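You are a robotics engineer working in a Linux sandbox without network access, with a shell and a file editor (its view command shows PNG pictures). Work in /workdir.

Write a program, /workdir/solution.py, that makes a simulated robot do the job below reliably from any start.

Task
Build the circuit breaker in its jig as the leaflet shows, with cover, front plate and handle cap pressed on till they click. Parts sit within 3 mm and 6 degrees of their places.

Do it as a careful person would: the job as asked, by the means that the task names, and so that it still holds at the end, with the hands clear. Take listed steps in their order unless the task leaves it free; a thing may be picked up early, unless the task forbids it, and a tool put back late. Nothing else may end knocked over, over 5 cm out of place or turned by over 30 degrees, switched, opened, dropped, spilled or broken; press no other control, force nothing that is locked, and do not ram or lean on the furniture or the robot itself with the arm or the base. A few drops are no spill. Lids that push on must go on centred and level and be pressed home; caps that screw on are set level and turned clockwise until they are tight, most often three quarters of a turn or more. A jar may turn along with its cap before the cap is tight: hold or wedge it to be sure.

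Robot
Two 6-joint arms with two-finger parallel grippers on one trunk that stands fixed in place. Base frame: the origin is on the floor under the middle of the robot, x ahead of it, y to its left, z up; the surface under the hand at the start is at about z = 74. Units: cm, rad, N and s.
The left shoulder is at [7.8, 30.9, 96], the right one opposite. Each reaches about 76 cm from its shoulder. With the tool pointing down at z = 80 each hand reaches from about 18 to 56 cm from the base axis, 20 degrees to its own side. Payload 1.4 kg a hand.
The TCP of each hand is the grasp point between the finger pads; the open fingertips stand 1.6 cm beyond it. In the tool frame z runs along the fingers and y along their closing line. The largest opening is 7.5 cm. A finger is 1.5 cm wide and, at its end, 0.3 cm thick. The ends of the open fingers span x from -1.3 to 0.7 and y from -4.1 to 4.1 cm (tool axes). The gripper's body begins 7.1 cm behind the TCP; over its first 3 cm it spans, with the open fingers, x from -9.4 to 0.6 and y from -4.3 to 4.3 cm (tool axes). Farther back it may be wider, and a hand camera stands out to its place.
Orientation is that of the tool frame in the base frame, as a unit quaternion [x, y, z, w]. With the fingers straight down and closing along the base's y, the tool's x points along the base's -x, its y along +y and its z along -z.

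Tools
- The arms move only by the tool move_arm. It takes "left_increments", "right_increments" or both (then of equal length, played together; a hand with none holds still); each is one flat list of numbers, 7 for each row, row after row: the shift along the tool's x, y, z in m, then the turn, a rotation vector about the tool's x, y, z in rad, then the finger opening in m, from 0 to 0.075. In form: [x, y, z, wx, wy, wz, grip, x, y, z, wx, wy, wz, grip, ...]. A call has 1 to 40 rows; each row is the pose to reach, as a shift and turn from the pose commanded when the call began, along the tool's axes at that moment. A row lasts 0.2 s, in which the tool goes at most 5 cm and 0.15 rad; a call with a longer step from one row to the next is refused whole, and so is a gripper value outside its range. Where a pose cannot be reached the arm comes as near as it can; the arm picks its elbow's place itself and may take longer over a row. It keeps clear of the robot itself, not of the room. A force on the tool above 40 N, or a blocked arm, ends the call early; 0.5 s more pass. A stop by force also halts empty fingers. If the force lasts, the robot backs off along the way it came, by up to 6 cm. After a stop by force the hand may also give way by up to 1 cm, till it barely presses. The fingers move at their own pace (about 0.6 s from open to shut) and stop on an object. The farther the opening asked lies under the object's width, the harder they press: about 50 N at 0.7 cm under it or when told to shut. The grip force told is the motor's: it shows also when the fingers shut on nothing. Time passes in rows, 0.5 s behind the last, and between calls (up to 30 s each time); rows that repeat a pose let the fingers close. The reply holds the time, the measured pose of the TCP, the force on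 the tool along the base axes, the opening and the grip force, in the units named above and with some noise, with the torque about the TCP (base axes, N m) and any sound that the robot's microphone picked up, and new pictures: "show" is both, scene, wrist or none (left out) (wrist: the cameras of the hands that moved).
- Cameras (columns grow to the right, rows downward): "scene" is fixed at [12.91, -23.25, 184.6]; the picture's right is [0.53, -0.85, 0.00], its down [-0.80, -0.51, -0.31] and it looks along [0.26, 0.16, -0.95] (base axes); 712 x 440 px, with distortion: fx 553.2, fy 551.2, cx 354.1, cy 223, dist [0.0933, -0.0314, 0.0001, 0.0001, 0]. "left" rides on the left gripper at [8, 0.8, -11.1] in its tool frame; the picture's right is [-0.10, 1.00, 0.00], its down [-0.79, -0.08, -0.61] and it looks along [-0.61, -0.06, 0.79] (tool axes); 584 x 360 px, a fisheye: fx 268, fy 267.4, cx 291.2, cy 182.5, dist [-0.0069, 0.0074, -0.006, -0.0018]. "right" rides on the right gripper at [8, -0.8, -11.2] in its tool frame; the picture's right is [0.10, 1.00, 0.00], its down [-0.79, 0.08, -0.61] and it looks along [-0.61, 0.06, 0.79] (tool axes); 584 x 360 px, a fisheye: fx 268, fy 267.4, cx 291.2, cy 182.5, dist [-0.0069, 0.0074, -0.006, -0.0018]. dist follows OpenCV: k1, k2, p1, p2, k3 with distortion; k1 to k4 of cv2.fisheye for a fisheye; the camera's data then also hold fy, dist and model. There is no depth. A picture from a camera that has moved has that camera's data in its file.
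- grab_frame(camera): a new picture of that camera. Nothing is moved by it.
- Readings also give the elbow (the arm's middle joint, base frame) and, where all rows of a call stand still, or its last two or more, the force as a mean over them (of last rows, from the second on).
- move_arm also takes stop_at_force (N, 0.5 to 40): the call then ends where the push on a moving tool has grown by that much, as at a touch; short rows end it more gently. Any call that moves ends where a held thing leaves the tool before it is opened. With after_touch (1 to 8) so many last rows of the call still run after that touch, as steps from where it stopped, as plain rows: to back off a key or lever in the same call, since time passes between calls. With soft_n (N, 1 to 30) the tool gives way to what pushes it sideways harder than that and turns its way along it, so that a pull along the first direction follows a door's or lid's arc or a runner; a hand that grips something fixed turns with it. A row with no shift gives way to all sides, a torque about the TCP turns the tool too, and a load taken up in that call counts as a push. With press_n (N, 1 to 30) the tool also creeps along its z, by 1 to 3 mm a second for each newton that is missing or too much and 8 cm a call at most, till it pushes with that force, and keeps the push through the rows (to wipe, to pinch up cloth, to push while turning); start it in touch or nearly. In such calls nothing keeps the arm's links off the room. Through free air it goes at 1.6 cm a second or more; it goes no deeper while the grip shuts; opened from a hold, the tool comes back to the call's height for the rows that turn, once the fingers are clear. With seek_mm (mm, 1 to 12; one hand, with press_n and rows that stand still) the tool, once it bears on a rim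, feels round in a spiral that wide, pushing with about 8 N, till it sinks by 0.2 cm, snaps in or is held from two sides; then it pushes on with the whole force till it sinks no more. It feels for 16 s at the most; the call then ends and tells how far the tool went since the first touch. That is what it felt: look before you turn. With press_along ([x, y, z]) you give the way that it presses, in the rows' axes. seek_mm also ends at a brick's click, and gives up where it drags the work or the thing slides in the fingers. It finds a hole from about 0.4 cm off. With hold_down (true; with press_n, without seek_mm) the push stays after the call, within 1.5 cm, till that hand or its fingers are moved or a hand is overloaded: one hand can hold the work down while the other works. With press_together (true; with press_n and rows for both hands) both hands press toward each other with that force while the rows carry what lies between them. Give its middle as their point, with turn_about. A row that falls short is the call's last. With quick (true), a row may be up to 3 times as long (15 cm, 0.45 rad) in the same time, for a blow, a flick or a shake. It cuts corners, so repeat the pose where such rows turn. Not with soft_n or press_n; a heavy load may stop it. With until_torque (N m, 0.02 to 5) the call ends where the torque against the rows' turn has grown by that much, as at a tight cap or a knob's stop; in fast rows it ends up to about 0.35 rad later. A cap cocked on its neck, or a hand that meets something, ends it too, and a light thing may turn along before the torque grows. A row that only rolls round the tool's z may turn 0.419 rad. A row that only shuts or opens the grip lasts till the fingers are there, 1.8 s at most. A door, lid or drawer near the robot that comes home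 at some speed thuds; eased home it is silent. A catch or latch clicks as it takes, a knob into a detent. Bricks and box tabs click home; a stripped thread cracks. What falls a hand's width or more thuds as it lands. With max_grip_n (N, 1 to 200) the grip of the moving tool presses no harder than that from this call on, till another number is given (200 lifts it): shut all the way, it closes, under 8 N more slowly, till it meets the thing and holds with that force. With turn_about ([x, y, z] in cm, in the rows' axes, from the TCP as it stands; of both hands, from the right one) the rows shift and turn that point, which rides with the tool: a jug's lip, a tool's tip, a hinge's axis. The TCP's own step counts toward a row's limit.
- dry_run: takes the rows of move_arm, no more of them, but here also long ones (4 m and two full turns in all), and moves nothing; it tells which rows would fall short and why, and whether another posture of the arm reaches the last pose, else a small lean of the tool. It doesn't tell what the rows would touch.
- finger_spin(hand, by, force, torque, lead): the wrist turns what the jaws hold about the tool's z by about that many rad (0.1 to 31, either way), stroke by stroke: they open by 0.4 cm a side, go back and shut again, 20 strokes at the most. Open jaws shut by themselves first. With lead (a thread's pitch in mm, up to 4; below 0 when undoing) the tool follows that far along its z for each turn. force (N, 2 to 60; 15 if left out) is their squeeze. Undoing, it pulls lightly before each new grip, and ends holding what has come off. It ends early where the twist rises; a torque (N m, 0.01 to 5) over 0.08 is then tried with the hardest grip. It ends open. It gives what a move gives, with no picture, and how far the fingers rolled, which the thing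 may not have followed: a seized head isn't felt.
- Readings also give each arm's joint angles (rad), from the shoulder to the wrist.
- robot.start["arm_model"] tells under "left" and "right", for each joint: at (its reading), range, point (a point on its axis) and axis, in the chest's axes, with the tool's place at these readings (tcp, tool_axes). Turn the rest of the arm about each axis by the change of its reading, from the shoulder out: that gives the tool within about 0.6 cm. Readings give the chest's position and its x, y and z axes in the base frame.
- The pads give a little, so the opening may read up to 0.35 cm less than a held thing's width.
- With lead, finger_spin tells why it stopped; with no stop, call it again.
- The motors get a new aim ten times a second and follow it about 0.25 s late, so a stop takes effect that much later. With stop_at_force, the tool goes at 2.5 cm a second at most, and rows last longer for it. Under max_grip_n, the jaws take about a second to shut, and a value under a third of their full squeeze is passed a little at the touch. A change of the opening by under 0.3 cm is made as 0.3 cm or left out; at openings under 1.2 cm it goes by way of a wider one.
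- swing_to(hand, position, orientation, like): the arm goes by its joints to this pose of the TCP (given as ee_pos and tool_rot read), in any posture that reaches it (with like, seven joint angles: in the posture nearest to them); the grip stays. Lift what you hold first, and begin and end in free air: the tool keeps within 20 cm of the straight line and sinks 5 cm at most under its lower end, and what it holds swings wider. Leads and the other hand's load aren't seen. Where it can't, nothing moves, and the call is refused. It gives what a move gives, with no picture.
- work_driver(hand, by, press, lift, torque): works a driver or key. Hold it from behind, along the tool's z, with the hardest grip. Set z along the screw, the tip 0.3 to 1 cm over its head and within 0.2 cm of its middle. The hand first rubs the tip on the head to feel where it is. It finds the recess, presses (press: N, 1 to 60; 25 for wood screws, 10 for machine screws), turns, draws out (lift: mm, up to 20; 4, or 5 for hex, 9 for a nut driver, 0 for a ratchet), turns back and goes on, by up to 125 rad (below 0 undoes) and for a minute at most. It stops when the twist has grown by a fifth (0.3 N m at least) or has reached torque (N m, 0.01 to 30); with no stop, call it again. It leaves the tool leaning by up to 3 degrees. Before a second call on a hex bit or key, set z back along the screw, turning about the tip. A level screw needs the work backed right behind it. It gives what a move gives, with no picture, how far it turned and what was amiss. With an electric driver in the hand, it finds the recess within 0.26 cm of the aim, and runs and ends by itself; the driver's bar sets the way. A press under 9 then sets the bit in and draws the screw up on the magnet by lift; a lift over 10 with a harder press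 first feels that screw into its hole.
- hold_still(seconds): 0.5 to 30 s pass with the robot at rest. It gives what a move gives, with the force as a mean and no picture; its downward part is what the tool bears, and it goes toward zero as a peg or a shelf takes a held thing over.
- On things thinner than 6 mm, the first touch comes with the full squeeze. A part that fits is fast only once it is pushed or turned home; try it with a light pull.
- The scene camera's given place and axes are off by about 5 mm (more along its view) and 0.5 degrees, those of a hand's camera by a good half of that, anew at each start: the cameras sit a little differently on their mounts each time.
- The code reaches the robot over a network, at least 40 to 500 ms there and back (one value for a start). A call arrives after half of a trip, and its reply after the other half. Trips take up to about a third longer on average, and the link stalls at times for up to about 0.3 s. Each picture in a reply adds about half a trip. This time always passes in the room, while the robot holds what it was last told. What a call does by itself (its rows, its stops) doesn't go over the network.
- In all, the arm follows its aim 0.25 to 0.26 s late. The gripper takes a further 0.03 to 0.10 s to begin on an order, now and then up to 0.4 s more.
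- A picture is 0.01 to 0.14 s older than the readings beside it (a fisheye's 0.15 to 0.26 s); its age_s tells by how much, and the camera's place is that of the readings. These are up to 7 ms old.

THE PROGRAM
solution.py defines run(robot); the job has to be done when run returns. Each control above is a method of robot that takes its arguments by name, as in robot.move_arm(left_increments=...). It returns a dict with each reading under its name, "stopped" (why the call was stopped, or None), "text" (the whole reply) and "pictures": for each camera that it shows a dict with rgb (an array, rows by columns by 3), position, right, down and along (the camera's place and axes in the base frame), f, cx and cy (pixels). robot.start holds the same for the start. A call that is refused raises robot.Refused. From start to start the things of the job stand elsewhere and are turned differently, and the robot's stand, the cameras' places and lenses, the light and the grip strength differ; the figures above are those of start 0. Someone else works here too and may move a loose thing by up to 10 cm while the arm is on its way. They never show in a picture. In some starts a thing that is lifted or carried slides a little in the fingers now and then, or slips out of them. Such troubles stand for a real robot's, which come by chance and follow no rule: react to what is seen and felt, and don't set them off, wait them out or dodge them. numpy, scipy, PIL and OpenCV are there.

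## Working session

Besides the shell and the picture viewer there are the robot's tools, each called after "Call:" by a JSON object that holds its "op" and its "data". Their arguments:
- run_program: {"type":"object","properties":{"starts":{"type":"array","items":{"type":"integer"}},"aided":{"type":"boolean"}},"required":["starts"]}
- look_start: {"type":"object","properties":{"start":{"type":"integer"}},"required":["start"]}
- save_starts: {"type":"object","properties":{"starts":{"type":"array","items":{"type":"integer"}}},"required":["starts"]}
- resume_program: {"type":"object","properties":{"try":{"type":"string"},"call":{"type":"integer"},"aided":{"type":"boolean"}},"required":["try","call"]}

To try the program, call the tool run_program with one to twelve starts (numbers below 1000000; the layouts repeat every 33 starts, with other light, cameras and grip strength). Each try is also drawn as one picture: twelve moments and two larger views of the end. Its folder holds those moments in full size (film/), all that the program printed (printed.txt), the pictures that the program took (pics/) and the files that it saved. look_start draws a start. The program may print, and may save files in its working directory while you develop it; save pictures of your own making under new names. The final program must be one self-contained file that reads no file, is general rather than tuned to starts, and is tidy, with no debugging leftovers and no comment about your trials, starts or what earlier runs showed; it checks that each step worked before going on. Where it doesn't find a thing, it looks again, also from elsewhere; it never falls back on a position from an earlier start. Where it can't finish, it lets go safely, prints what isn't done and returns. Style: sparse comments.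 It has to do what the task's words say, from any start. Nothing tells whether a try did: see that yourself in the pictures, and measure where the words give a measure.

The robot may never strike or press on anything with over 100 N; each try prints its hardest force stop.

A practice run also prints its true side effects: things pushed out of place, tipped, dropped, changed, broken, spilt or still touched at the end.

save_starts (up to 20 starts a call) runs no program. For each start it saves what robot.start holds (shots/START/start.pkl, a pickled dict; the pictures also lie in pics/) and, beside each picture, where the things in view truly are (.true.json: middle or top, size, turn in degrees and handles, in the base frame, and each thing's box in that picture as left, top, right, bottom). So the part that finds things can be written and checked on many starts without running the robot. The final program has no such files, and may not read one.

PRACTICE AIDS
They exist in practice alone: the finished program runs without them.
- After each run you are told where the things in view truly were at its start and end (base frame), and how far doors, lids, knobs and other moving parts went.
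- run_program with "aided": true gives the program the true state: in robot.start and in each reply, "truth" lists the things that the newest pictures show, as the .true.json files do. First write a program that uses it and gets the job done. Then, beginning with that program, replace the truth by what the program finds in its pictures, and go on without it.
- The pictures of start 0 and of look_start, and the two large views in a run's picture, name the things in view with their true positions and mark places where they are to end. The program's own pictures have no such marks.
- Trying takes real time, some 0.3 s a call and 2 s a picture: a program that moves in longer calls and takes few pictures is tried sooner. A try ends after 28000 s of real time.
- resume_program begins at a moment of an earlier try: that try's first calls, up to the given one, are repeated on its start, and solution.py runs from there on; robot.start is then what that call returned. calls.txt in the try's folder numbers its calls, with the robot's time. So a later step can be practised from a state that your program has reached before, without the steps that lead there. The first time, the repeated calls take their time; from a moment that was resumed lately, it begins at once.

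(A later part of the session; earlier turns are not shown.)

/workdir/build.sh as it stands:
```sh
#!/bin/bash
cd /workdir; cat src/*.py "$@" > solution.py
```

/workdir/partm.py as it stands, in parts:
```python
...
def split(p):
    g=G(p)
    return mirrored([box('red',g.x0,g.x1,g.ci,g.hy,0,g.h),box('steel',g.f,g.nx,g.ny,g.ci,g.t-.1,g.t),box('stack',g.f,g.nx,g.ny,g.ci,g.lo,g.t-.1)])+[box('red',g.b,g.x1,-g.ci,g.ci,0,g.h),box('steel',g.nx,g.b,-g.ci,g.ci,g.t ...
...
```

View /workdir/runs/044_start178/film.png

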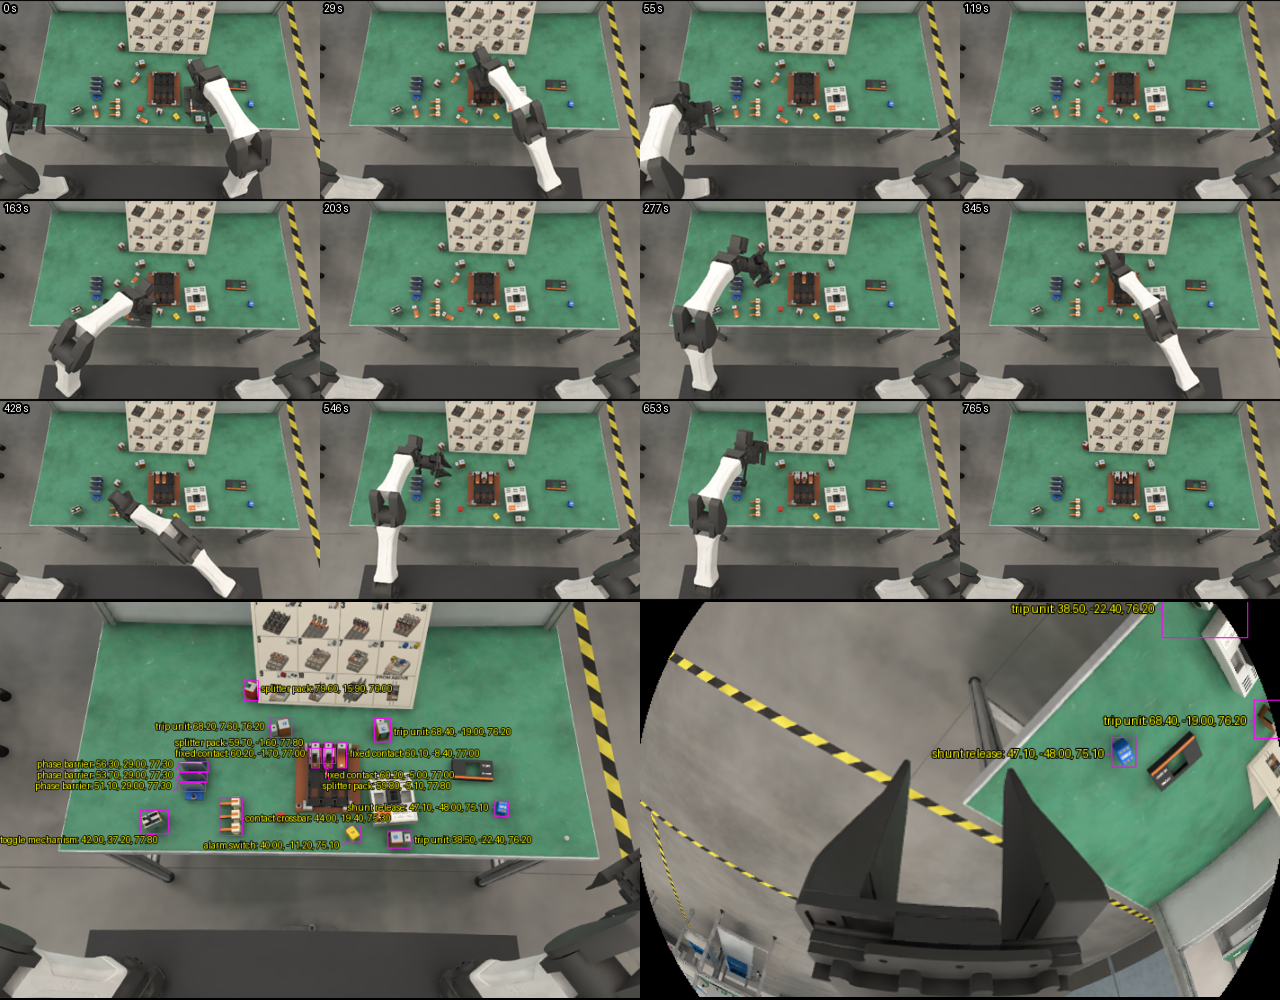

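```bash
cd /workdir && sed -n '100,247p' runs/044_start178/calls.txt | cut -c1-60 | awk '{printf "%s | ", $0} NR%4==0{print ""}' | head -45; grep -l "78.7, 18" runs/*/printed.txt | head; for f in runs/0*_start{13,46,79,112,145,211}/say.txt; do echo $f; grep -h "spli \[ *7[0-9]\|spli \[ *8[0-9]" $f | cut -c1-120; done 2>/dev/null; cat src/e_chain.py | sed -n 1,81p
```

```text
100 332.1 s move_arm | 101 334.7 s move_arm | 102 335.0 s grab_frame | 103 339.4 s move_arm | 
104 340.8 s move_arm | 105 341.1 s grab_frame | 106 345.0 s move_arm | 107 348.4 s move_arm | 
108 348.8 s grab_frame | 109 351.3 s move_arm | 110 356.9 s move_arm | 111 357.2 s grab_frame | 
112 360.8 s move_arm | 113 362.9 s move_arm | 114 363.9 s move_arm | 115 365.3 s move_arm | 
116 367.5 s move_arm | 117 367.9 s grab_frame | 118 379.4 s move_arm | 119 382.0 s move_arm | 
120 384.7 s move_arm | 121 385.0 s grab_frame | 122 390.0 s move_arm | 123 391.9 s move_arm | 
124 392.2 s grab_frame | 125 396.5 s move_arm | 126 399.1 s move_arm | 127 399.4 s grab_frame | 
128 403.3 s move_arm | 129 404.4 s move_arm | 130 405.8 s move_arm | 131 408.4 s move_arm | 
132 414.6 s move_arm | 133 420.6 s move_arm | 134 423.2 s move_arm | 135 423.5 s grab_frame | 
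136 427.5 s move_arm | 137 429.3 s move_arm | 138 429.6 s grab_frame | 139 433.5 s move_arm | 
140 436.9 s move_arm | 141 440.6 s move_arm | 142 440.9 s grab_frame | 143 442.6 s move_arm | 
144 448.6 s move_arm | 145 448.9 s grab_frame | 146 452.9 s move_arm | 147 454.9 s move_arm | 
148 455.2 s grab_frame | 149 460.6 s move_arm | 150 462.7 s move_arm | 151 467.6 s move_arm | 
152 469.7 s move_arm | 153 470.7 s move_arm | 154 472.1 s move_arm | 155 474.4 s move_arm | 
156 474.7 s grab_frame | 157 484.6 s move_arm | 158 487.7 s move_arm | 159 490.3 s move_arm | 
160 490.6 s grab_frame | 161 495.3 s move_arm | 162 496.7 s move_arm | 163 497.0 s grab_frame | 
164 500.4 s move_arm | 165 503.8 s move_arm | 166 504.2 s grab_frame | 167 506.4 s move_arm | 
168 512.4 s move_arm | 169 512.7 s grab_frame | 170 516.8 s move_arm | 171 518.8 s move_arm | 
172 519.9 s move_arm | 173 521.4 s move_arm | 174 523.6 s move_arm | 175 523.9 s grab_frame | 
176 546.1 s move_arm | 177 552.5 s move_arm | 178 555.1 s move_arm | 179 555.5 s grab_frame | 
180 559.6 s move_arm | 181 561.5 s move_arm | 182 561.9 s grab_frame | 183 565.7 s move_arm | 
184 569.1 s move_arm | 185 572.8 s move_arm | 186 573.1 s grab_frame | 187 574.5 s move_arm | 
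188 580.1 s move_arm | 189 580.5 s grab_frame | 190 584.8 s move_arm | 191 585.9 s move_arm | 
192 587.1 s move_arm | 193 589.3 s move_arm | 194 589.6 s grab_frame | 195 603.0 s move_arm | 
196 606.0 s move_arm | 197 609.5 s move_arm | 198 612.9 s move_arm | 199 617.1 s move_arm | 
200 621.9 s move_arm | 201 623.5 s move_arm | 202 625.6 s move_arm | 203 628.5 s move_arm | 
204 628.8 s grab_frame | 205 631.9 s move_arm | 206 632.2 s grab_frame | 207 640.8 s move_arm | 
208 641.1 s grab_frame | 209 644.2 s move_arm | 210 644.5 s grab_frame | 211 653.1 s move_arm | 
212 653.4 s grab_frame | 213 656.5 s move_arm | 214 656.8 s grab_frame | 215 665.7 s move_arm | 
216 666.0 s grab_frame | 217 669.1 s move_arm | 218 669.4 s grab_frame | 219 678.0 s move_arm | 
220 678.3 s grab_frame | 221 681.4 s move_arm | 222 681.7 s grab_frame | 223 689.3 s move_arm | 
224 689.6 s grab_frame | 225 692.6 s move_arm | 226 692.9 s grab_frame | 227 701.6 s move_arm | 
228 702.0 s grab_frame | 229 705.0 s move_arm | 230 705.3 s grab_frame | 231 713.6 s move_arm | 
232 713.9 s grab_frame | 233 717.0 s move_arm | 234 717.3 s grab_frame | 235 725.5 s move_arm | 
236 725.8 s grab_frame | 237 728.9 s move_arm | 238 729.2 s grab_frame | 239 737.4 s move_arm | 
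240 737.7 s grab_frame | 241 740.7 s move_arm | 242 741.0 s grab_frame | 243 749.2 s move_arm | 
244 749.5 s grab_frame | 245 752.6 s move_arm | 246 752.9 s grab_frame | 247 765.2 s move_arm | 
runs/032_start13/printed.txt
runs/033_start13/printed.txt
runs/017_start13/say.txt
runs/018_start13/say.txt
runs/031_start13/say.txt
221 splitter pack [41. 11. 74.] spli [74. 20.] Lx50/50>[41. 11.]=10.4
runs/032_start13/say.txt
runs/033_start13/say.txt
runs/034_start13/say.txt
164 splitter pack [69.9  18.15 74.  ] spli [79. 17.] Lx59/59>[70. 18.]=30.0
174 splitter pack [69.17 18.07 74.  ] spli [79. 16.] Lx61/61>[69. 18.]=30.0
181 splitter pack [70.14 17.88 74.  ] spli [79. 16.] Lx59/59>[70. 18.]=30.0
runs/035_start13/say.txt
164 splitter pack [68.91 18.34 74.  ] spli [79. 17.] Lx60/60>[69. 18.]=30.0
206 splitter pack [68.89 18.24 74.  ] spli [79. 16.] Lx61/61>[69. 18.]=30.0
runs/036_start13/say.txt
164 splitter pack [68.91 18.34 74.  ] spli [79. 17.] Lx61/61>[69. 18.]=30.0
runs/031_start46/say.txt
runs/037_start46/say.txt
241 splitter pack [68.85 18.25 74.  ] spli [79. 16.] Lx61/61>[69. 18.]=30.0
runs/0*_start79/say.txt
runs/0*_start112/say.txt
runs/0*_start145/say.txt
runs/042_start211/say.txt
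250 splitter pack [68.95 18.42 74.  ] spli [79. 17.] Lx62/62>[69. 18.]=30.0


# ---------------------------------------------------------------- arm kinematics

class Chain:
    """Closed-form kinematics of one arm; the methods take stacks of poses or of joint angles."""

    def __init__(self, start, side):
        model = start['arm_model'][side]
        joints = [0, 1, 3, 4, 5, 6]
        point = np.array(model['point'])[joints] + start['chest position']
        axis = np.array(model['axis'])[joints]
        tool = pose(np.array(model['tcp']) + start['chest position'],
                    Rotation.from_matrix(np.array(model['tool_axes']).T).as_matrix())
        wrist = point[5] + axis[5] * ((point[4] - point[5]) @ axis[5])
        self.base = np.r_[point[0, :2], point[1, 2]]
        self.shoulder = norm(point[1] - self.base)
        self.links = np.linalg.norm(np.diff(np.vstack([point[1:4], wrist]), axis=0), axis=1)
        self.wrist = apply(inv(tool), wrist)
        q = self.inverse(tool)
        sense = np.sign((self.axes(q) * axis).sum(1))[:, None]
        self.limits = q[:, None] + np.sort(sense * (np.array(model['range']) - np.array(model['at'])[:, None])[joints])

    def inverse(self, t):
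        x, z = t[..., :3, 0], t[..., :3, 2]
        w = t[..., :3, 3] + t[..., :3, :3] @ self.wrist - self.base
        swing = np.arctan2(w[..., 1], w[..., 0])
        out = np.stack([np.cos(swing), np.sin(swing), 0 * swing], -1)
        side = np.cross(EZ, out)
        dip = np.arctan2(-z[..., 2], (z * out).sum(-1))
        hinge = -np.sin(dip)[..., None] * out - np.cos(dip)[..., None] * EZ
        a, b, c = self.links
        r = np.hypot(w[..., 0], w[..., 1]) - self.shoulder - c * np.cos(dip)
        h = w[..., 2] + c * np.sin(dip)
        fold = (r * r + h * h - a * a - b * b) / (2 * a * b)
        elbow = np.arccos(np.clip(fold, -1, 1))
        lift = -np.arctan2(h, r) - np.arctan2(b * np.sin(elbow), a + b * np.cos(elbow))
        return np.stack([swing, lift, elbow, dip - lift - elbow, -np.arcsin(np.clip((z * side).sum(-1), -1, 1)),
                         np.arctan2((np.cross(hinge, x) * z).sum(-1), (hinge * x).sum(-1))], -1)

    def room(self, q):
        """The least angle left to a joint's end or to the stretched arm; below 0 out of reach."""
        return np.minimum(np.minimum(q - self.limits[:, 0], self.limits[:, 1] - q).min(-1), q[..., 2] - 0.3)

    def within(self, q):
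        bend = np.maximum(0.12 - q[..., 2:3], 0) * (0, -0.5, 1, -0.5, 0, 0)
        return np.clip(q + bend, self.limits[:, 0] + 0.01, self.limits[:, 1] - 0.01)

    def joints(self, q):
        """Places of the shoulder, the elbow and the two wrist joints."""
        out = np.stack([np.cos(q[..., 0]), np.sin(q[..., 0]), 0 * q[..., 0]], -1)[..., None, :]
        dip = np.cumsum(q[..., 1:4], -1)[..., None]
        steps = self.links[:, None] * (np.cos(dip) * out - np.sin(dip) * EZ)
        return self.base + np.cumsum(np.concatenate([self.shoulder * out, steps], -2), -2)

    def axes(self, q):
        c, s, dip = np.cos(q[..., 0]), np.sin(q[..., 0]), q[..., 1:4].sum(-1)
        side = np.stack([-s, c, 0 * s], -1)
        link = np.stack([c * np.cos(dip), s * np.cos(dip), -np.sin(dip)], -1)
        z = link * np.cos(q[..., 4:5]) - side * np.sin(q[..., 4:5])
        return np.stack([0 * side + EZ, side, side, side, np.cross(side, link), z], -2)

    def forward(self, q):
        axes = self.axes(q)
        hinge, z = axes[..., 4, :], axes[..., 5, :]
        x = hinge * np.cos(q[..., 5:]) + np.cross(z, hinge) * np.sin(q[..., 5:])
        t = np.zeros(q.shape[:-1] + (4, 4))
        t[..., :3, :3] = np.stack([x, np.cross(z, x), z], -1)
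        t[..., :3, 3], t[..., 3, 3] = self.joints(q)[..., 3, :] - t[..., :3, :3] @ self.wrist, 1
        return t

    def loads(self, q):
        """How much the arm's own weight bears on each joint."""
        places, axes, hand = self.joints(q), self.axes(q), apply(self.forward(q), (-4, 0, -12))

        def lever(joint, point):
            return np.cross(axes[..., joint, :], point - places[..., joint - 1, :])[..., 2] / 40

        elbow, wrist = places[..., 1, :], places[..., 2, :]
        return np.stack([0 * q[..., 0], (lever(1, hand) + 0.8 * lever(1, wrist) + lever(1, elbow)) / 2,
                         lever(2, hand) + 0.5 * lever(2, wrist), lever(3, hand), lever(4, hand), 0 * q[..., 0]], -1)
```

```bash
cd /workdir && ./build.sh devlog.py && rm -f resume.txt && cp -r src src_045 && df -h /workdir | tail -1
```

```text
/dev/vda        252G  2.5G   79G   4% /
```

Call:
{"op": "run_program", "data": {"starts": [178,184,185,186,187,188,189,190,191,192]}}

```text
start 178: the program ran to its end; ended at 2002 s after 717 calls; force stops 0; side effects: none; picture: runs/045_start178/film.png
truly, at the start (base frame, cm): fixed contact middle [41.9, 28.5, 75.7], turned -78.0 degrees; splitter pack middle [56.9, 18.7, 76.0], turned -30.0 degrees; trip unit middle [68.2, 7.6, 76.2], turned -166.0 degrees; fixed contact middle [38.4, 5.5, 75.7], turned -25.0 degrees; splitter pack middle [42.1, -2.8, 76.0], turned -107.0 degrees; trip unit middle [68.4, -19.0, 76.2], turned 102.0 degrees; fixed contact middle [60.4, 10.0, 75.7], turned -131.0 degrees; splitter pack middle [78.7, 18.0, 76.0], turned -42.0 degrees; trip unit middle [38.5, -22.4, 76.2], turned 4.0 degrees; contact crossbar middle [44.0, 19.4, 75.3], turned 5.0 degrees; toggle mechanism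 middle [42.0, 37.2, 77.8], turned 28.0 degrees; alarm switch middle [40.0, -11.2, 75.1], turned 126.0 degrees; shunt release middle [47.1, -48.0, 75.1], turned 76.0 degrees; phase barrier middle [51.1, 29.0, 77.3], turned 0.0 degrees; phase barrier middle [53.7, 29.0, 77.3], turned 0.0 degrees; phase barrier middle [56.3, 29.0, 77.3], turned 0.0 degrees
truly, at the end (base frame, cm): fixed contact middle [60.2, -1.6, 77.0], turned -90.0 degrees; trip unit middle [49.6, -8.4, 77.5], turned -90.0 degrees; fixed contact middle [60.2, -5.0, 77.0], turned -90.0 degrees; trip unit middle [49.6, -1.6, 77.5], turned -89.0 degrees; fixed contact middle [60.2, -8.4, 77.0], turned -90.0 degrees; trip unit middle [49.6, -5.0, 77.5], turned -90.0 degrees; phase barrier middle [65.1, -6.7, 78.0], turned -90.0 degrees; phase barrier middle [65.1, -3.3, 78.0], turned -90.0 degrees; phase barrier middle [45.0, -3.3, 78.0], turned 90.0 degrees; phase barrier middle [45.0, -6.7, 78.0], turned 90.0 degrees; vented cover middle [55.0, -5.0, 79.3], turned -90.0 degrees; front plate middle [55.0, -5.0, 81.1], turned -90.0 degrees; handle cap middle [54.9, -5.0, 83.1], turned 91.0 degrees
286 TROUBLE the trip unit slipped out of the fingers
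The circuit breaker is built.
calls 717 pictures 175 real 1851 cpu 222 MB 305

start 184: the program ran to its end; ended at 3030 s after 1313 calls; force stops 1, the hardest at 40 N; side effects: none; picture: runs/045_start184/film.png
truly, at the start (base frame, cm): fixed contact middle [50.9, 33.0, 75.7], turned -142.0 degrees; splitter pack middle [23.6, -3.0, 76.0], turned 0.0 degrees; trip unit middle [53.8, -34.7, 76.2], turned -15.0 degrees; fixed contact middle [41.3, 18.5, 75.7], turned 177.0 degrees; splitter pack middle [31.0, 39.3, 76.0], turned -158.0 degrees; trip unit middle [41.1, -29.3, 76.2], turned 131.0 degrees; fixed contact middle [54.1, 24.3, 75.7], turned -51.0 degrees; splitter pack middle [24.1, 10.9, 76.0], turned -178.0 degrees; trip unit middle [49.3, -23.3, 76.2], turned 157.0 degrees; contact crossbar middle [42.6, 42.6, 75.3], turned 79.0 degrees; toggle mechanism middle [36.9, 17.0, 77.8], turned -6.0 degrees; alarm switch middle [27.2, -11.5, 75.1], turned -150.0 degrees; shunt release middle [54.5, -43.4, 75.1], turned 116.0 degrees; phase barrier middle [36.1, 29.0, 77.3], turned 0.0 degrees; phase barrier middle [38.7, 29.0, 77.3], turned 0.0 degrees; phase barrier middle [41.3, 29.0, 77.3], turned 0.0 degrees
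truly, at the end (base frame, cm): trip unit middle [34.5, -5.0, 77.5], turned -90.0 degrees; fixed contact middle [45.2, -8.4, 77.0], turned -91.0 degrees; trip unit middle [34.6, -1.5, 77.5], turned -93.0 degrees; trip unit middle [34.6, -8.4, 77.5], turned -90.0 degrees; toggle mechanism middle [39.7, -5.1, 79.0], turned -90.0 degrees; phase barrier middle [30.0, -3.2, 78.0], turned 90.0 degrees; phase barrier middle [50.1, -3.4, 78.0], turned -90.0 degrees; phase barrier middle [50.1, -6.7, 78.0], turned -90.0 degrees; phase barrier middle [29.9, -6.7, 78.0], turned 90.0 degrees; vented cover middle [40.0, -5.0, 79.3], turned -90.0 degrees; front plate middle [40.0, -5.0, 81.1], turned -90.0 degrees; handle cap middle [40.0, -5.1, 83.1], turned 90.0 degrees
372    DOES NOT SIT
520 TROUBLE the phase barrier does not go in
629 TROUBLE the phase barrier does not go in
633 TROUBLE the left hand does not get where it should
648 TROUBLE the left hand does not get where it should
657 TROUBLE the phase barrier slipped out of the fingers
814 TROUBLE the phase barrier does not go in
900 TROUBLE the phase barrier does not go in
1007 TROUBLE the phase barrier does not go in
1092 TROUBLE the phase barrier does not go in
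1111 TROUBLE the phase barrier is not where it was
1127 TROUBLE the phase barrier is not where it was
1143 TROUBLE the phase barrier is not where it was
1159 TROUBLE the phase barrier is not where it was
1227 TROUBLE the phase barrier sits badly in the fingers
1234 TROUBLE the phase barrier sits badly in the fingers
1260 TROUBLE the fingers missed the phase barrier
The circuit breaker is built.
calls 1313 pictures 408 real 3801 cpu 332 MB 279

start 185: the program ran to its end; ended at 1258 s after 548 calls; force stops 0; side effects: none; picture: runs/045_start185/film.png
truly, at the start (base frame, cm): fixed contact middle [59.9, -2.8, 75.7], turned -58.0 degrees; splitter pack middle [30.2, -0.5, 76.0], turned 11.0 degrees; trip unit middle [54.9, -48.0, 76.2], turned -55.0 degrees; fixed contact middle [53.3, 13.3, 75.7], turned -102.0 degrees; splitter pack middle [31.0, 27.2, 76.0], turned -65.0 degrees; trip unit middle [58.6, -30.7, 76.2], turned -113.0 degrees; fixed contact middle [51.1, 39.5, 75.7], turned -36.0 degrees; splitter pack middle [54.8, 24.0, 76.0], turned -86.0 degrees; trip unit middle [58.8, -24.5, 76.2], turned 71.0 degrees; contact crossbar middle [31.3, 39.5, 75.3], turned 117.0 degrees; toggle mechanism middle [36.2, 13.2, 77.8], turned -44.0 degrees; alarm switch middle [47.4, -37.6, 75.1], turned -82.0 degrees; shunt release middle [57.9, -10.8, 75.1], turned -91.0 degrees; phase barrier middle [41.1, 29.0, 77.3], turned 0.0 degrees; phase barrier middle [43.7, 29.0, 77.3], turned 0.0 degrees; phase barrier middle [46.3, 29.0, 77.3], turned 0.0 degrees
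truly, at the end (base frame, cm): fixed contact middle [50.2, -8.4, 77.0], turned -90.0 degrees; trip unit middle [39.6, -8.4, 77.5], turned -89.0 degrees; fixed contact middle [50.2, -4.9, 77.0], turned -90.0 degrees; trip unit middle [39.6, -4.9, 77.5], turned -90.0 degrees; fixed contact middle [50.2, -1.6, 77.0], turned -90.0 degrees; trip unit middle [39.5, -1.6, 77.5], turned -90.0 degrees; toggle mechanism middle [44.7, -5.1, 79.0], turned -90.0 degrees; phase barrier middle [35.0, -3.3, 78.0], turned 90.0 degrees; phase barrier middle [35.0, -6.7, 78.0], turned 90.0 degrees; phase barrier middle [55.1, -3.3, 78.0], turned -90.0 degrees; phase barrier middle [55.1, -6.7, 78.0], turned -90.0 degrees; vented cover middle [45.0, -5.0, 79.3], turned -90.0 degrees; front plate middle [45.0, -5.0, 81.1], turned -89.0 degrees; handle cap middle [45.0, -5.1, 83.1], turned -90.0 degrees
The circuit breaker is built.
calls 548 pictures 136 real 1233 cpu 107 MB 272

start 186: the program ran to its end; ended at 2249 s after 904 calls; force stops 0; side effects: none; picture: runs/045_start186/film.png
truly, at the start (base frame, cm): fixed contact middle [57.2, 13.3, 75.7], turned 35.0 degrees; splitter pack middle [61.9, -8.1, 76.0], turned 81.0 degrees; trip unit middle [43.2, -45.6, 76.2], turned 178.0 degrees; fixed contact middle [53.9, -25.3, 75.7], turned 168.0 degrees; splitter pack middle [39.9, 8.6, 76.0], turned 63.0 degrees; trip unit middle [36.5, -54.9, 76.2], turned -76.0 degrees; fixed contact middle [36.1, 30.5, 75.7], turned 18.0 degrees; splitter pack middle [62.5, 5.9, 76.0], turned 70.0 degrees; trip unit middle [53.7, -41.2, 76.2], turned -129.0 degrees; contact crossbar middle [28.2, 14.5, 75.3], turned 31.0 degrees; toggle mechanism middle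 [42.7, 15.4, 77.8], turned -81.0 degrees; alarm switch middle [28.8, -22.3, 75.1], turned 150.0 degrees; shunt release middle [70.0, -24.5, 75.1], turned 161.0 degrees; phase barrier middle [41.1, 24.0, 77.3], turned 0.0 degrees; phase barrier middle [43.7, 24.0, 77.3], turned 0.0 degrees; phase barrier middle [46.3, 24.0, 77.3], turned 0.0 degrees
truly, at the end (base frame, cm): trip unit middle [39.5, -6.6, 77.5], turned -90.0 degrees; trip unit middle [39.6, -10.0, 77.5], turned -92.0 degrees; fixed contact middle [50.2, -6.6, 77.0], turned -90.0 degrees; trip unit middle [39.6, -13.5, 77.5], turned -90.0 degrees; toggle mechanism middle [44.7, -10.1, 79.0], turned -90.0 degrees; phase barrier middle [55.1, -11.7, 78.0], turned -90.0 degrees; phase barrier middle [35.0, -8.3, 78.0], turned 90.0 degrees; phase barrier middle [35.0, -11.7, 78.0], turned 90.0 degrees; phase barrier middle [55.1, -8.3, 78.0], turned -90.0 degrees; vented cover middle [45.0, -10.0, 79.3], turned -90.0 degrees; front plate middle [45.0, -10.0, 81.1], turned -90.0 degrees; handle cap middle [45.0, -10.1, 83.1], turned 90.0 degrees
330 TROUBLE the toggle mechanism does not go in
406 TROUBLE something stands next to the shunt release
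425 TROUBLE something stands next to the shunt release
796 TROUBLE the phase barrier does not go in
The circuit breaker is built.
calls 904 pictures 267 real 2127 cpu 225 MB 298

start 187: the program ran to its end; ended at 1902 s after 736 calls; force stops 0; side effects: none; picture: runs/045_start187/film.png
truly, at the start (base frame, cm): fixed contact middle [34.9, -5.8, 75.7], turned 171.0 degrees; splitter pack middle [53.4, 11.4, 76.0], turned -82.0 degrees; trip unit middle [65.4, -13.3, 76.2], turned -23.0 degrees; fixed contact middle [65.2, -2.7, 75.7], turned 133.0 degrees; splitter pack middle [57.0, 17.4, 76.0], turned -176.0 degrees; trip unit middle [50.2, -46.4, 76.2], turned -32.0 degrees; fixed contact middle [65.1, 5.3, 75.7], turned 40.0 degrees; splitter pack middle [58.9, 11.2, 76.0], turned 7.0 degrees; trip unit middle [61.8, -42.1, 76.2], turned 131.0 degrees; contact crossbar middle [42.1, 13.1, 75.3], turned 128.0 degrees; toggle mechanism middle [51.4, 41.7, 77.8], turned 144.0 degrees; alarm switch middle [62.3, -22.8, 75.1], turned -153.0 degrees; shunt release middle [44.7, -32.0, 75.1], turned 91.0 degrees; phase barrier middle [46.1, 29.0, 77.3], turned 0.0 degrees; phase barrier middle [48.7, 29.0, 77.3], turned 0.0 degrees; phase barrier middle [51.3, 29.0, 77.3], turned 0.0 degrees
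truly, at the end (base frame, cm): trip unit middle [44.6, -8.4, 77.5], turned -90.0 degrees; trip unit middle [44.6, -4.9, 77.5], turned -90.0 degrees; fixed contact middle [55.2, -8.4, 77.0], turned -90.0 degrees; trip unit middle [44.6, -1.7, 77.5], turned -90.0 degrees; phase barrier middle [60.1, -6.7, 78.0], turned -90.0 degrees; phase barrier middle [40.0, -3.3, 78.0], turned 90.0 degrees; phase barrier middle [60.1, -3.3, 78.0], turned -90.0 degrees; phase barrier middle [40.0, -6.7, 78.0], turned 90.0 degrees; vented cover middle [50.0, -5.0, 79.3], turned -90.0 degrees; front plate middle [50.0, -5.0, 81.1], turned -90.0 degrees; handle cap middle [50.0, -5.0, 83.1], turned 91.0 degrees
87 TROUBLE the fixed contact slipped out of the fingers
377 TROUBLE the toggle mechanism slipped out of the fingers
526 TROUBLE the alarm switch is not where it was
The circuit breaker is built.
calls 736 pictures 194 real 1743 cpu 231 MB 285

start 188: the program ran to its end; ended at 1195 s after 514 calls; force stops 0; side effects: none; picture: runs/045_start188/film.png
truly, at the start (base frame, cm): fixed contact middle [51.6, 19.3, 75.7], turned -176.0 degrees; splitter pack middle [26.8, -12.0, 76.0], turned 27.0 degrees; trip unit middle [54.5, -23.3, 76.2], turned 38.0 degrees; fixed contact middle [48.2, 8.7, 75.7], turned 99.0 degrees; splitter pack middle [37.2, 35.4, 76.0], turned -21.0 degrees; trip unit middle [52.3, -34.2, 76.2], turned -73.0 degrees; fixed contact middle [28.0, 34.0, 75.7], turned 67.0 degrees; splitter pack middle [52.6, 1.6, 76.0], turned -143.0 degrees; trip unit middle [38.0, -43.2, 76.2], turned 8.0 degrees; contact crossbar middle [32.5, 5.2, 75.3], turned -4.0 degrees; toggle mechanism middle [28.7, 17.0, 77.8], turned -19.0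 degrees; alarm switch middle [40.8, -49.2, 75.1], turned -38.0 degrees; shunt release middle [31.0, -55.4, 75.1], turned -52.0 degrees; phase barrier middle [36.1, 24.0, 77.3], turned 0.0 degrees; phase barrier middle [38.7, 24.0, 77.3], turned 0.0 degrees; phase barrier middle [41.3, 24.0, 77.3], turned 0.0 degrees
truly, at the end (base frame, cm): fixed contact middle [45.2, -10.0, 77.0], turned -90.0 degrees; trip unit middle [34.6, -13.4, 77.5], turned -90.0 degrees; fixed contact middle [45.2, -6.6, 77.0], turned -90.0 degrees; trip unit middle [34.6, -9.9, 77.5], turned -92.0 degrees; fixed contact middle [45.2, -13.4, 77.0], turned -90.0 degrees; trip unit middle [34.6, -6.6, 77.5], turned -91.0 degrees; phase barrier middle [50.1, -11.7, 78.0], turned -90.0 degrees; phase barrier middle [30.0, -8.3, 78.0], turned 90.0 degrees; phase barrier middle [30.0, -11.7, 78.0], turned 90.0 degrees; phase barrier middle [50.1, -8.3, 78.0], turned -90.0 degrees; vented cover middle [40.0, -10.0, 79.3], turned -90.0 degrees; front plate middle [40.0, -10.0, 81.1], turned -90.0 degrees; handle cap middle [40.0, -10.0, 83.1], turned -89.0 degrees
The circuit breaker is built.
calls 514 pictures 125 real 1221 cpu 106 MB 265

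start 189: the program ran to its end; ended at 1661 s after 705 calls; force stops 0; side effects: none; picture: runs/045_start189/film.png
truly, at the start (base frame, cm): fixed contact middle [55.5, 18.1, 75.7], turned 59.0 degrees; splitter pack middle [54.8, 36.4, 76.0], turned -133.0 degrees; trip unit middle [56.5, -32.6, 76.2], turned -162.0 degrees; fixed contact middle [28.5, 31.3, 75.7], turned 128.0 degrees; splitter pack middle [61.0, 4.9, 76.0], turned 160.0 degrees; trip unit middle [57.0, -46.2, 76.2], turned -169.0 degrees; fixed contact middle [62.8, 20.6, 75.7], turned 130.0 degrees; splitter pack middle [46.9, 37.4, 76.0], turned 128.0 degrees; trip unit middle [55.3, -17.5, 76.2], turned 82.0 degrees; contact crossbar middle [31.5, 12.7, 75.3], turned -113.0 degrees; toggle mechanism middle [40.6, 17.8, 77.8], turned 99.0 degrees; alarm switch middle [48.3, -19.9, 75.1], turned 168.0 degrees; shunt release middle [31.6, 3.5, 75.1], turned 40.0 degrees; phase barrier middle [41.1, 29.0, 77.3], turned 0.0 degrees; phase barrier middle [43.7, 29.0, 77.3], turned 0.0 degrees; phase barrier middle [46.3, 29.0, 77.3], turned 0.0 degrees
truly, at the end (base frame, cm): trip unit middle [39.6, -5.0, 77.5], turned -90.0 degrees; trip unit middle [39.6, -8.4, 77.5], turned -90.0 degrees; fixed contact middle [50.2, -8.3, 77.0], turned -89.0 degrees; trip unit middle [39.6, -1.7, 77.5], turned -90.0 degrees; toggle mechanism middle [44.8, -5.0, 79.0], turned -90.0 degrees; phase barrier middle [55.1, -3.3, 78.0], turned -90.0 degrees; phase barrier middle [35.0, -3.3, 78.0], turned 90.0 degrees; phase barrier middle [35.0, -6.7, 78.0], turned 90.0 degrees; phase barrier middle [55.1, -6.7, 78.0], turned -90.0 degrees; vented cover middle [45.0, -5.0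, 79.3], turned -90.0 degrees; front plate middle [45.0, -5.0, 81.1], turned -89.0 degrees; handle cap middle [45.0, -5.0, 83.1], turned 90.0 degrees
57 TROUBLE the fixed contact is not where it was
133 TROUBLE something stands next to the fixed contact
154 TROUBLE something stands next to the fixed contact
618 TROUBLE the phase barrier does not go in
The circuit breaker is built.
calls 705 pictures 191 real 1607 cpu 145 MB 274

start 190: the program ran to its end; ended at 1266 s after 531 calls; force stops 0; side effects: none; picture: runs/045_start190/film.png
truly, at the start (base frame, cm): fixed contact middle [55.3, 5.6, 75.7], turned -107.0 degrees; splitter pack middle [38.2, 22.3, 76.0], turned 88.0 degrees; trip unit middle [51.2, -18.6, 76.2], turned 147.0 degrees; fixed contact middle [26.8, 12.8, 75.7], turned 156.0 degrees; splitter pack middle [24.2, -3.7, 76.0], turned 20.0 degrees; trip unit middle [51.2, -38.8, 76.2], turned 14.0 degrees; fixed contact middle [23.2, 3.9, 75.7], turned -31.0 degrees; splitter pack middle [44.7, 41.2, 76.0], turned -94.0 degrees; trip unit middle [52.9, -31.2, 76.2], turned 24.0 degrees; contact crossbar middle [36.6, 13.3, 75.3], turned 154.0 degrees; toggle mechanism middle [51.8, 24.5, 77.8], turned -65.0 degrees; alarm switch middle [44.0, -47.6, 75.1], turned 73.0 degrees; shunt release middle [23.9, -11.9, 75.1], turned 4.0 degrees; phase barrier middle [36.1, 29.0, 77.3], turned 0.0 degrees; phase barrier middle [38.7, 29.0, 77.3], turned 0.0 degrees; phase barrier middle [41.3, 29.0, 77.3], turned 0.0 degrees
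truly, at the end (base frame, cm): fixed contact middle [45.2, -8.4, 77.0], turned -90.0 degrees; trip unit middle [34.7, -8.5, 77.5], turned -90.0 degrees; fixed contact middle [45.2, -1.7, 77.0], turned -90.0 degrees; trip unit middle [34.6, -5.1, 77.5], turned -90.0 degrees; fixed contact middle [45.2, -5.1, 77.0], turned -90.0 degrees; trip unit middle [34.6, -1.6, 77.5], turned -90.0 degrees; toggle mechanism middle [39.8, -5.0, 79.0], turned -90.0 degrees; phase barrier middle [50.1, -6.8, 78.0], turned -90.0 degrees; phase barrier middle [30.0, -3.3, 78.0], turned 90.0 degrees; phase barrier middle [30.0, -6.8, 78.0], turned 90.0 degrees; phase barrier middle [50.1, -3.4, 78.0], turned -90.0 degrees; vented cover middle [40.0, -5.0, 79.3], turned -90.0 degrees; front plate middle [40.0, -5.0, 81.1], turned -90.0 degrees; handle cap middle [40.0, -5.0, 83.1], turned 90.0 degrees
The circuit breaker is built.
calls 531 pictures 142 real 1282 cpu 110 MB 273

start 191: the program ran to its end; ended at 1433 s after 591 calls; force stops 0; side effects: none; picture: runs/045_start191/film.png
truly, at the start (base frame, cm): fixed contact middle [43.0, 1.6, 75.7], turned -83.0 degrees; splitter pack middle [43.6, -25.3, 76.0], turned -141.0 degrees; trip unit middle [51.9, -22.1, 76.2], turned -95.0 degrees; fixed contact middle [39.8, 8.8, 75.7], turned 19.0 degrees; splitter pack middle [45.6, 6.7, 76.0], turned 169.0 degrees; trip unit middle [43.8, -33.1, 76.2], turned 44.0 degrees; fixed contact middle [25.5, -12.3, 75.7], turned -149.0 degrees; splitter pack middle [52.7, 8.9, 76.0], turned -17.0 degrees; trip unit middle [32.6, -54.3, 76.2], turned 172.0 degrees; contact crossbar middle [29.8, 5.7, 75.3], turned -23.0 degrees; toggle mechanism middle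 [36.8, 32.5, 77.8], turned -116.0 degrees; alarm switch middle [39.6, -49.1, 75.1], turned -170.0 degrees; shunt release middle [52.6, -45.2, 75.1], turned 95.0 degrees; phase barrier middle [36.1, 24.0, 77.3], turned 0.0 degrees; phase barrier middle [38.7, 24.0, 77.3], turned 0.0 degrees; phase barrier middle [41.3, 24.0, 77.3], turned 0.0 degrees
truly, at the end (base frame, cm): fixed contact middle [45.1, -10.0, 77.0], turned -89.0 degrees; trip unit middle [34.5, -6.6, 77.5], turned -90.0 degrees; fixed contact middle [45.2, -13.4, 77.0], turned -90.0 degrees; trip unit middle [34.5, -13.5, 77.5], turned -90.0 degrees; fixed contact middle [45.2, -6.6, 77.0], turned -89.0 degrees; trip unit middle [34.5, -10.1, 77.5], turned -90.0 degrees; phase barrier middle [50.1, -11.7, 78.0], turned -90.0 degrees; phase barrier middle [29.9, -8.3, 78.0], turned 90.0 degrees; phase barrier middle [50.0, -8.2, 78.0], turned -90.0 degrees; phase barrier middle [29.9, -11.8, 78.0], turned 90.0 degrees; vented cover middle [40.0, -10.0, 79.3], turned -90.0 degrees; front plate middle [40.0, -10.0, 81.1], turned -90.0 degrees; handle cap middle [39.9, -10.0, 83.1], turned -90.0 degrees
474 TROUBLE the phase barrier does not go in
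482 TROUBLE the phase barrier sits badly in the fingers
The circuit breaker is built.
calls 591 pictures 157 real 1474 cpu 121 MB 272

start 192: the program ran to its end; ended at 1277 s after 541 calls; force stops 0; side effects: none; picture: runs/045_start192/film.png
truly, at the start (base frame, cm): fixed contact middle [66.9, 13.6, 75.7], turned 25.0 degrees; splitter pack middle [55.9, 29.5, 76.0], turned 22.0 degrees; trip unit middle [53.1, -35.5, 76.2], turned 158.0 degrees; fixed contact middle [52.1, 6.6, 75.7], turned -123.0 degrees; splitter pack middle [58.3, -2.2, 76.0], turned -132.0 degrees; trip unit middle [58.3, -13.3, 76.2], turned 25.0 degrees; fixed contact middle [55.2, 21.3, 75.7], turned 78.0 degrees; splitter pack middle [47.3, 12.5, 76.0], turned 119.0 degrees; trip unit middle [59.5, -33.2, 76.2], turned -165.0 degrees; contact crossbar middle [35.2, 5.8, 75.3], turned 69.0 degrees; toggle mechanism middle [29.3, 15.6, 77.8], turned 177.0 degrees; alarm switch middle [60.1, -43.3, 75.1], turned -117.0 degrees; shunt release middle [30.7, -10.9, 75.1], turned 107.0 degrees; phase barrier middle [41.1, 24.0, 77.3], turned 0.0 degrees; phase barrier middle [43.7, 24.0, 77.3], turned 0.0 degrees; phase barrier middle [46.3, 24.0, 77.3], turned 0.0 degrees
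truly, at the end (base frame, cm): fixed contact middle [50.2, -13.4, 77.0], turned -90.0 degrees; trip unit middle [39.6, -9.9, 77.5], turned -90.0 degrees; fixed contact middle [50.2, -10.0, 77.0], turned -90.0 degrees; trip unit middle [39.6, -13.4, 77.5], turned -90.0 degrees; fixed contact middle [50.2, -6.6, 77.0], turned -90.0 degrees; trip unit middle [39.5, -6.7, 77.5], turned -90.0 degrees; phase barrier middle [55.1, -11.6, 78.0], turned -90.0 degrees; phase barrier middle [35.0, -8.3, 78.0], turned 90.0 degrees; phase barrier middle [35.0, -11.7, 78.0], turned 90.0 degrees; phase barrier middle [55.1, -8.3, 78.0], turned -90.0 degrees; vented cover middle [45.0, -10.0, 79.3], turned -89.0 degrees; front plate middle [45.0, -10.0, 81.1], turned -89.0 degrees; handle cap middle [45.2, -10.1, 83.1], turned 90.0 degrees
The circuit breaker is built.
calls 541 pictures 130 real 1225 cpu 108 MB 261
```

```bash
cd /workdir && cat > bstat.py <<'E'
import re,glob,sys,collections
J={(45,-5):[0,4,8,9,17,18,20,24,29],(45,-15):[1,10,16],(50,-10):[2,28],(40,-20):[3,5],(50,-20):[6,11],(45,-10):[7,21,27],(40,-10):[12,23,26,31],(55,-5):[13,32],(40,-15):[14,15],(40,-5):[19,25],(50,-5):[22],(50,-15):[30]}
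JP={l:k for k,v in J.items() for l in v}
rows=[]
for pat in sys.argv[1:]:
  for f in sorted(glob.glob('runs/%s_start*/say.txt'%pat)):
    s=int(f.split('start')[1].split('/')[0]);cur=None
    for l in open(f):
        m=re.match(r'(\d+) ([a-z ]+) \[([^\]]*)\] \w+ \[[^\]]*\] (.*)',l)
        if m:
            cur=None
            if m[2]=='phase barrier':
                cur=dict(f=f.split('/')[1],n=int(m[1]),seat=' '.join(m[3].split()[:2]),how=m[4],aims=0,side=0,jig=JP[s%33],end='');rows.append(cur)
        elif cur:
            if ' aim ' in l: cur['aims']+=1
            if re.match(r'\d+    side \d',l): cur['side']+=1
            if 'TROUBLE' in l and not cur['end']: cur['end']=l.split('barrier')[-1].strip()[:20]
rows=[r for r in rows if r['aims']]
print(len(rows),sorted(collections.Counter(min(r['aims'],25) for r in rows).items()))
for r in rows:
    if r['aims']>6: print(*r.values())
E
python3 bstat.py 039 041 042 043 045
```

```text
178 [(1, 97), (2, 32), (3, 15), (4, 12), (5, 2), (6, 1), (7, 1), (8, 1), (9, 2), (10, 1), (11, 1), (13, 2), (24, 11)]
039_start151 423 10.03 -1.7 Ly30/30=2.6 11 11 (40, -5) 
039_start151 527 -10.03 -1.7 Ly0/0=0.6 10 10 (40, -5) 
039_start152 499 -10.03 -1.7 Ly10/10=0.8 7 7 (45, -5) 
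041_start163 403 10.03 1.7 Ly30/30=3.9 24 24 (40, -10) does not go in
042_start203 1058 -10.03 1.7 Ly20/20=3.0 13 0 (40, -20) 
042_start204 814 -10.03 -1.7 Lx16/105>[30. -7.]=6.2 then phas [40. -0.] Ry89/10=0.0 9 9 (50, -20) 
043_start201 561 -10.03 -1.7 Ly60/60>[46.  0.]=12.5 then phas [42. 15.] Ry20/20d0.0=0.0 24 24 (40, -20) does not go in
045_start184 427 10.03 -1.7 Ly30/30=2.6 24 24 (40, -5) does not go in
045_start184 520 10.03 -1.7 Ly30/30=2.6 24 24 (40, -5) does not go in
045_start184 725 -10.03 1.7 Ly0/0=0.5 24 24 (40, -5) does not go in
045_start184 814 -10.03 1.7 Ly0/0=0.5 24 24 (40, -5) does not go in
045_start184 919 -10.03 1.7 Ly9/10=0.7 24 24 (40, -5) does not go in
045_start184 1007 -10.03 1.7 Ly9/10=0.7 24 24 (40, -5) does not go in
045_start186 702 10.03 1.7 Ly40/40=5.8 24 24 (45, -10) does not go in
045_start186 841 -10.03 -1.7 Ly20/20=1.2 13 13 (45, -10) 
045_start188 479 -10.03 -1.7 Ly10/10=0.7 8 0 (40, -10) 
045_start189 527 10.03 -1.7 Ly40/40=5.6 24 24 (45, -5) does not go in
045_start190 406 10.03 -1.7 Ly35/35=3.1 9 9 (40, -5) 
045_start191 379 10.03 1.7 Ly35/35=3.2 24 24 (40, -10) does not go in
```

```bash
cd /workdir && grep -n "BARRIER\|RACK" src/c_parts.py | head -20; sed -n '/^JIG/,/^[A-Z]* = Kind/p' src/c_parts.py | head -30; sed -n '/^class Kind/,/^def /p' src/c_parts.py | head -40
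```

```text
74:RACK_SOLIDS = [box('navy', -6.5, 6.5, -2.2, 2.2, 0, 0.5)] + mirrored(bolt(5.67, 0, 0.5), 0) + spread(
76:RACK = Kind('rack', RACK_SOLIDS, 'navy', seats=[(x, 0, 0.5, 90) for x in SLOTS])
77:FULL_RACK = Kind('rack', RACK_SOLIDS + [box('grey', x - 0.14, x + 0.14, -2.75, 2.75, 0.5, 6.1) for x in SLOTS], 'navy')
129:BARRIER = Kind('phase barrier', [box('grey', -2.75, -1.96, -0.25, 0.25, 0, 5.6), box('grey', -1.96, 2.75, -0.14, 0.14, 0, 5.6)],
133:CAPSIZE = pose(2 * BARRIER.shape.centre * EZ) @ turn(EX, 180)
136:ORDER = [CONTACT, SPLITTER, TRIP, CROSSBAR, TOGGLE, COVER, ALARM, SHUNT, PLATE, CAP, BARRIER]
137:SWELL = dict(zip(ORDER + [RACK], [(-2, 22), (-5, 11), (0, -14), (14, 14), (14, 9), (5, 6), (-10, -3), (-5, -7), (0, 0), (15, 24),
JIG = Kind('jig', jig_solids(), 'board')
RACK_SOLIDS = [box('navy', -6.5, 6.5, -2.2, 2.2, 0, 0.5)] + mirrored(bolt(5.67, 0, 0.5), 0) + spread(
    mirrored([box('navy', 0.24, 0.55, -1.6, 1.6, 0.5, 2)], 0), [(x, 0, 0) for x in SLOTS])
RACK = Kind('rack', RACK_SOLIDS, 'navy', seats=[(x, 0, 0.5, 90) for x in SLOTS])
class Kind:
    """What a thing looks like, where it belongs and how it may be held.

    seats: places in the jig. holds: (closing axes, reluctance, bounds of the block that is held).
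    gates: (height over the seat at which it meets a guide, play along x, play along y). drop: how far it may slide in
    by itself. host: the part that it goes onto. twins: (axis, angles) of the turns after which it looks much the same.
    """

    def __init__(self, name, solids, marker, count=1, seats=(), holds=(), gates=(), drop=0.0, turns=(0,), host=None,
                 clicks=False, twins=None, label=None):
        self.name, self.shape, self.marker, self.count = name, Shape(solids), PAINTS.index(marker), count
        self.seats = [pose(s[:3]) @ turn(EZ, s[3] if len(s) > 3 else 0) for s in seats]
        self.holds, self.gates, self.drop, self.host, self.clicks, self.label = holds, np.array(gates), drop, host, clicks, label
        self.turns, middle = [turn(EZ, a) for a in turns], pose(self.shape.centre)
        self.twins = twins and np.array([middle @ turn(twins[0], a) @ inv(middle) for a in twins[1]])
        bounds = np.array([(v.min(0), v.max(0)) for v in self.shape.solids])
        bulk = np.ptp(bounds, axis=1).prod(1)
        self.balance = bulk @ bounds.mean(1) / bulk.sum()
        faces = np.unique(ConvexHull(self.shape.points).equations.round(4), axis=0)
        heights = -faces[:, :3] @ self.balance - faces[:, 3]
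        stable = (heights[:, None] * (faces[:, :3] @ faces[:, :3].T) <= heights + 1e-3).all(1)
        self.rests = [np.eye(4)]
        for face in faces[stable & (heights < 1.5 * self.balance[2])]:
            if all(rest[2, :3] @ face[:3] > -0.95 for rest in self.rests):
                axis = np.cross(EZ, face[:3]) if face[2] < 0.999 else EY
                self.rests.append(pose((0, 0, -face[3]), rot(axis / norm(axis) * np.arccos(-face[2]))))


JIG = Kind('jig', jig_solids(), 'board')
RACK_SOLIDS = [box('navy', -6.5, 6.5, -2.2, 2.2, 0, 0.5)] + mirrored(bolt(5.67, 0, 0.5), 0) + spread(
    mirrored([box('navy', 0.24, 0.55, -1.6, 1.6, 0.5, 2)], 0), [(x, 0, 0) for x in SLOTS])
RACK = Kind('rack', RACK_SOLIDS, 'navy', seats=[(x, 0, 0.5, 90) for x in SLOTS])
FULL_RACK = Kind('rack', RACK_SOLIDS + [box('grey', x - 0.14, x + 0.14, -2.75, 2.75, 0.5, 6.1) for x in SLOTS], 'navy')
CONTACT = Kind('fixed contact', lug(1.27, 2.75) + [
    box('copper', -2.75, 2.75, -1.01, 1.01, 0, 0.35), box('steel', -2.47, -1.85, -0.37, 0.37, 0.35, 0.51)],
    'copper', 3, [(5.16, y, 1.31) for y in (0, POLE, -POLE)],
    [('xyz', 0, 1.27, 2.75, -1, 1, 0, 3.2)], [(2.31, 0.6, 0.22), (0.55, 0.1, 0.12)], drop=0.1)
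SPLITTER = Kind('splitter pack', mirrored([
    box('red', -1.29, 1.29, 1.29, 1.51, 0, 3.95), box('steel', -1.12, -0.02, 0.65, 1.29, 3.8, 3.9),
    box('stack', -1.12, -0.02, 0.65, 1.29, 0.2, 3.8)]) + [
```

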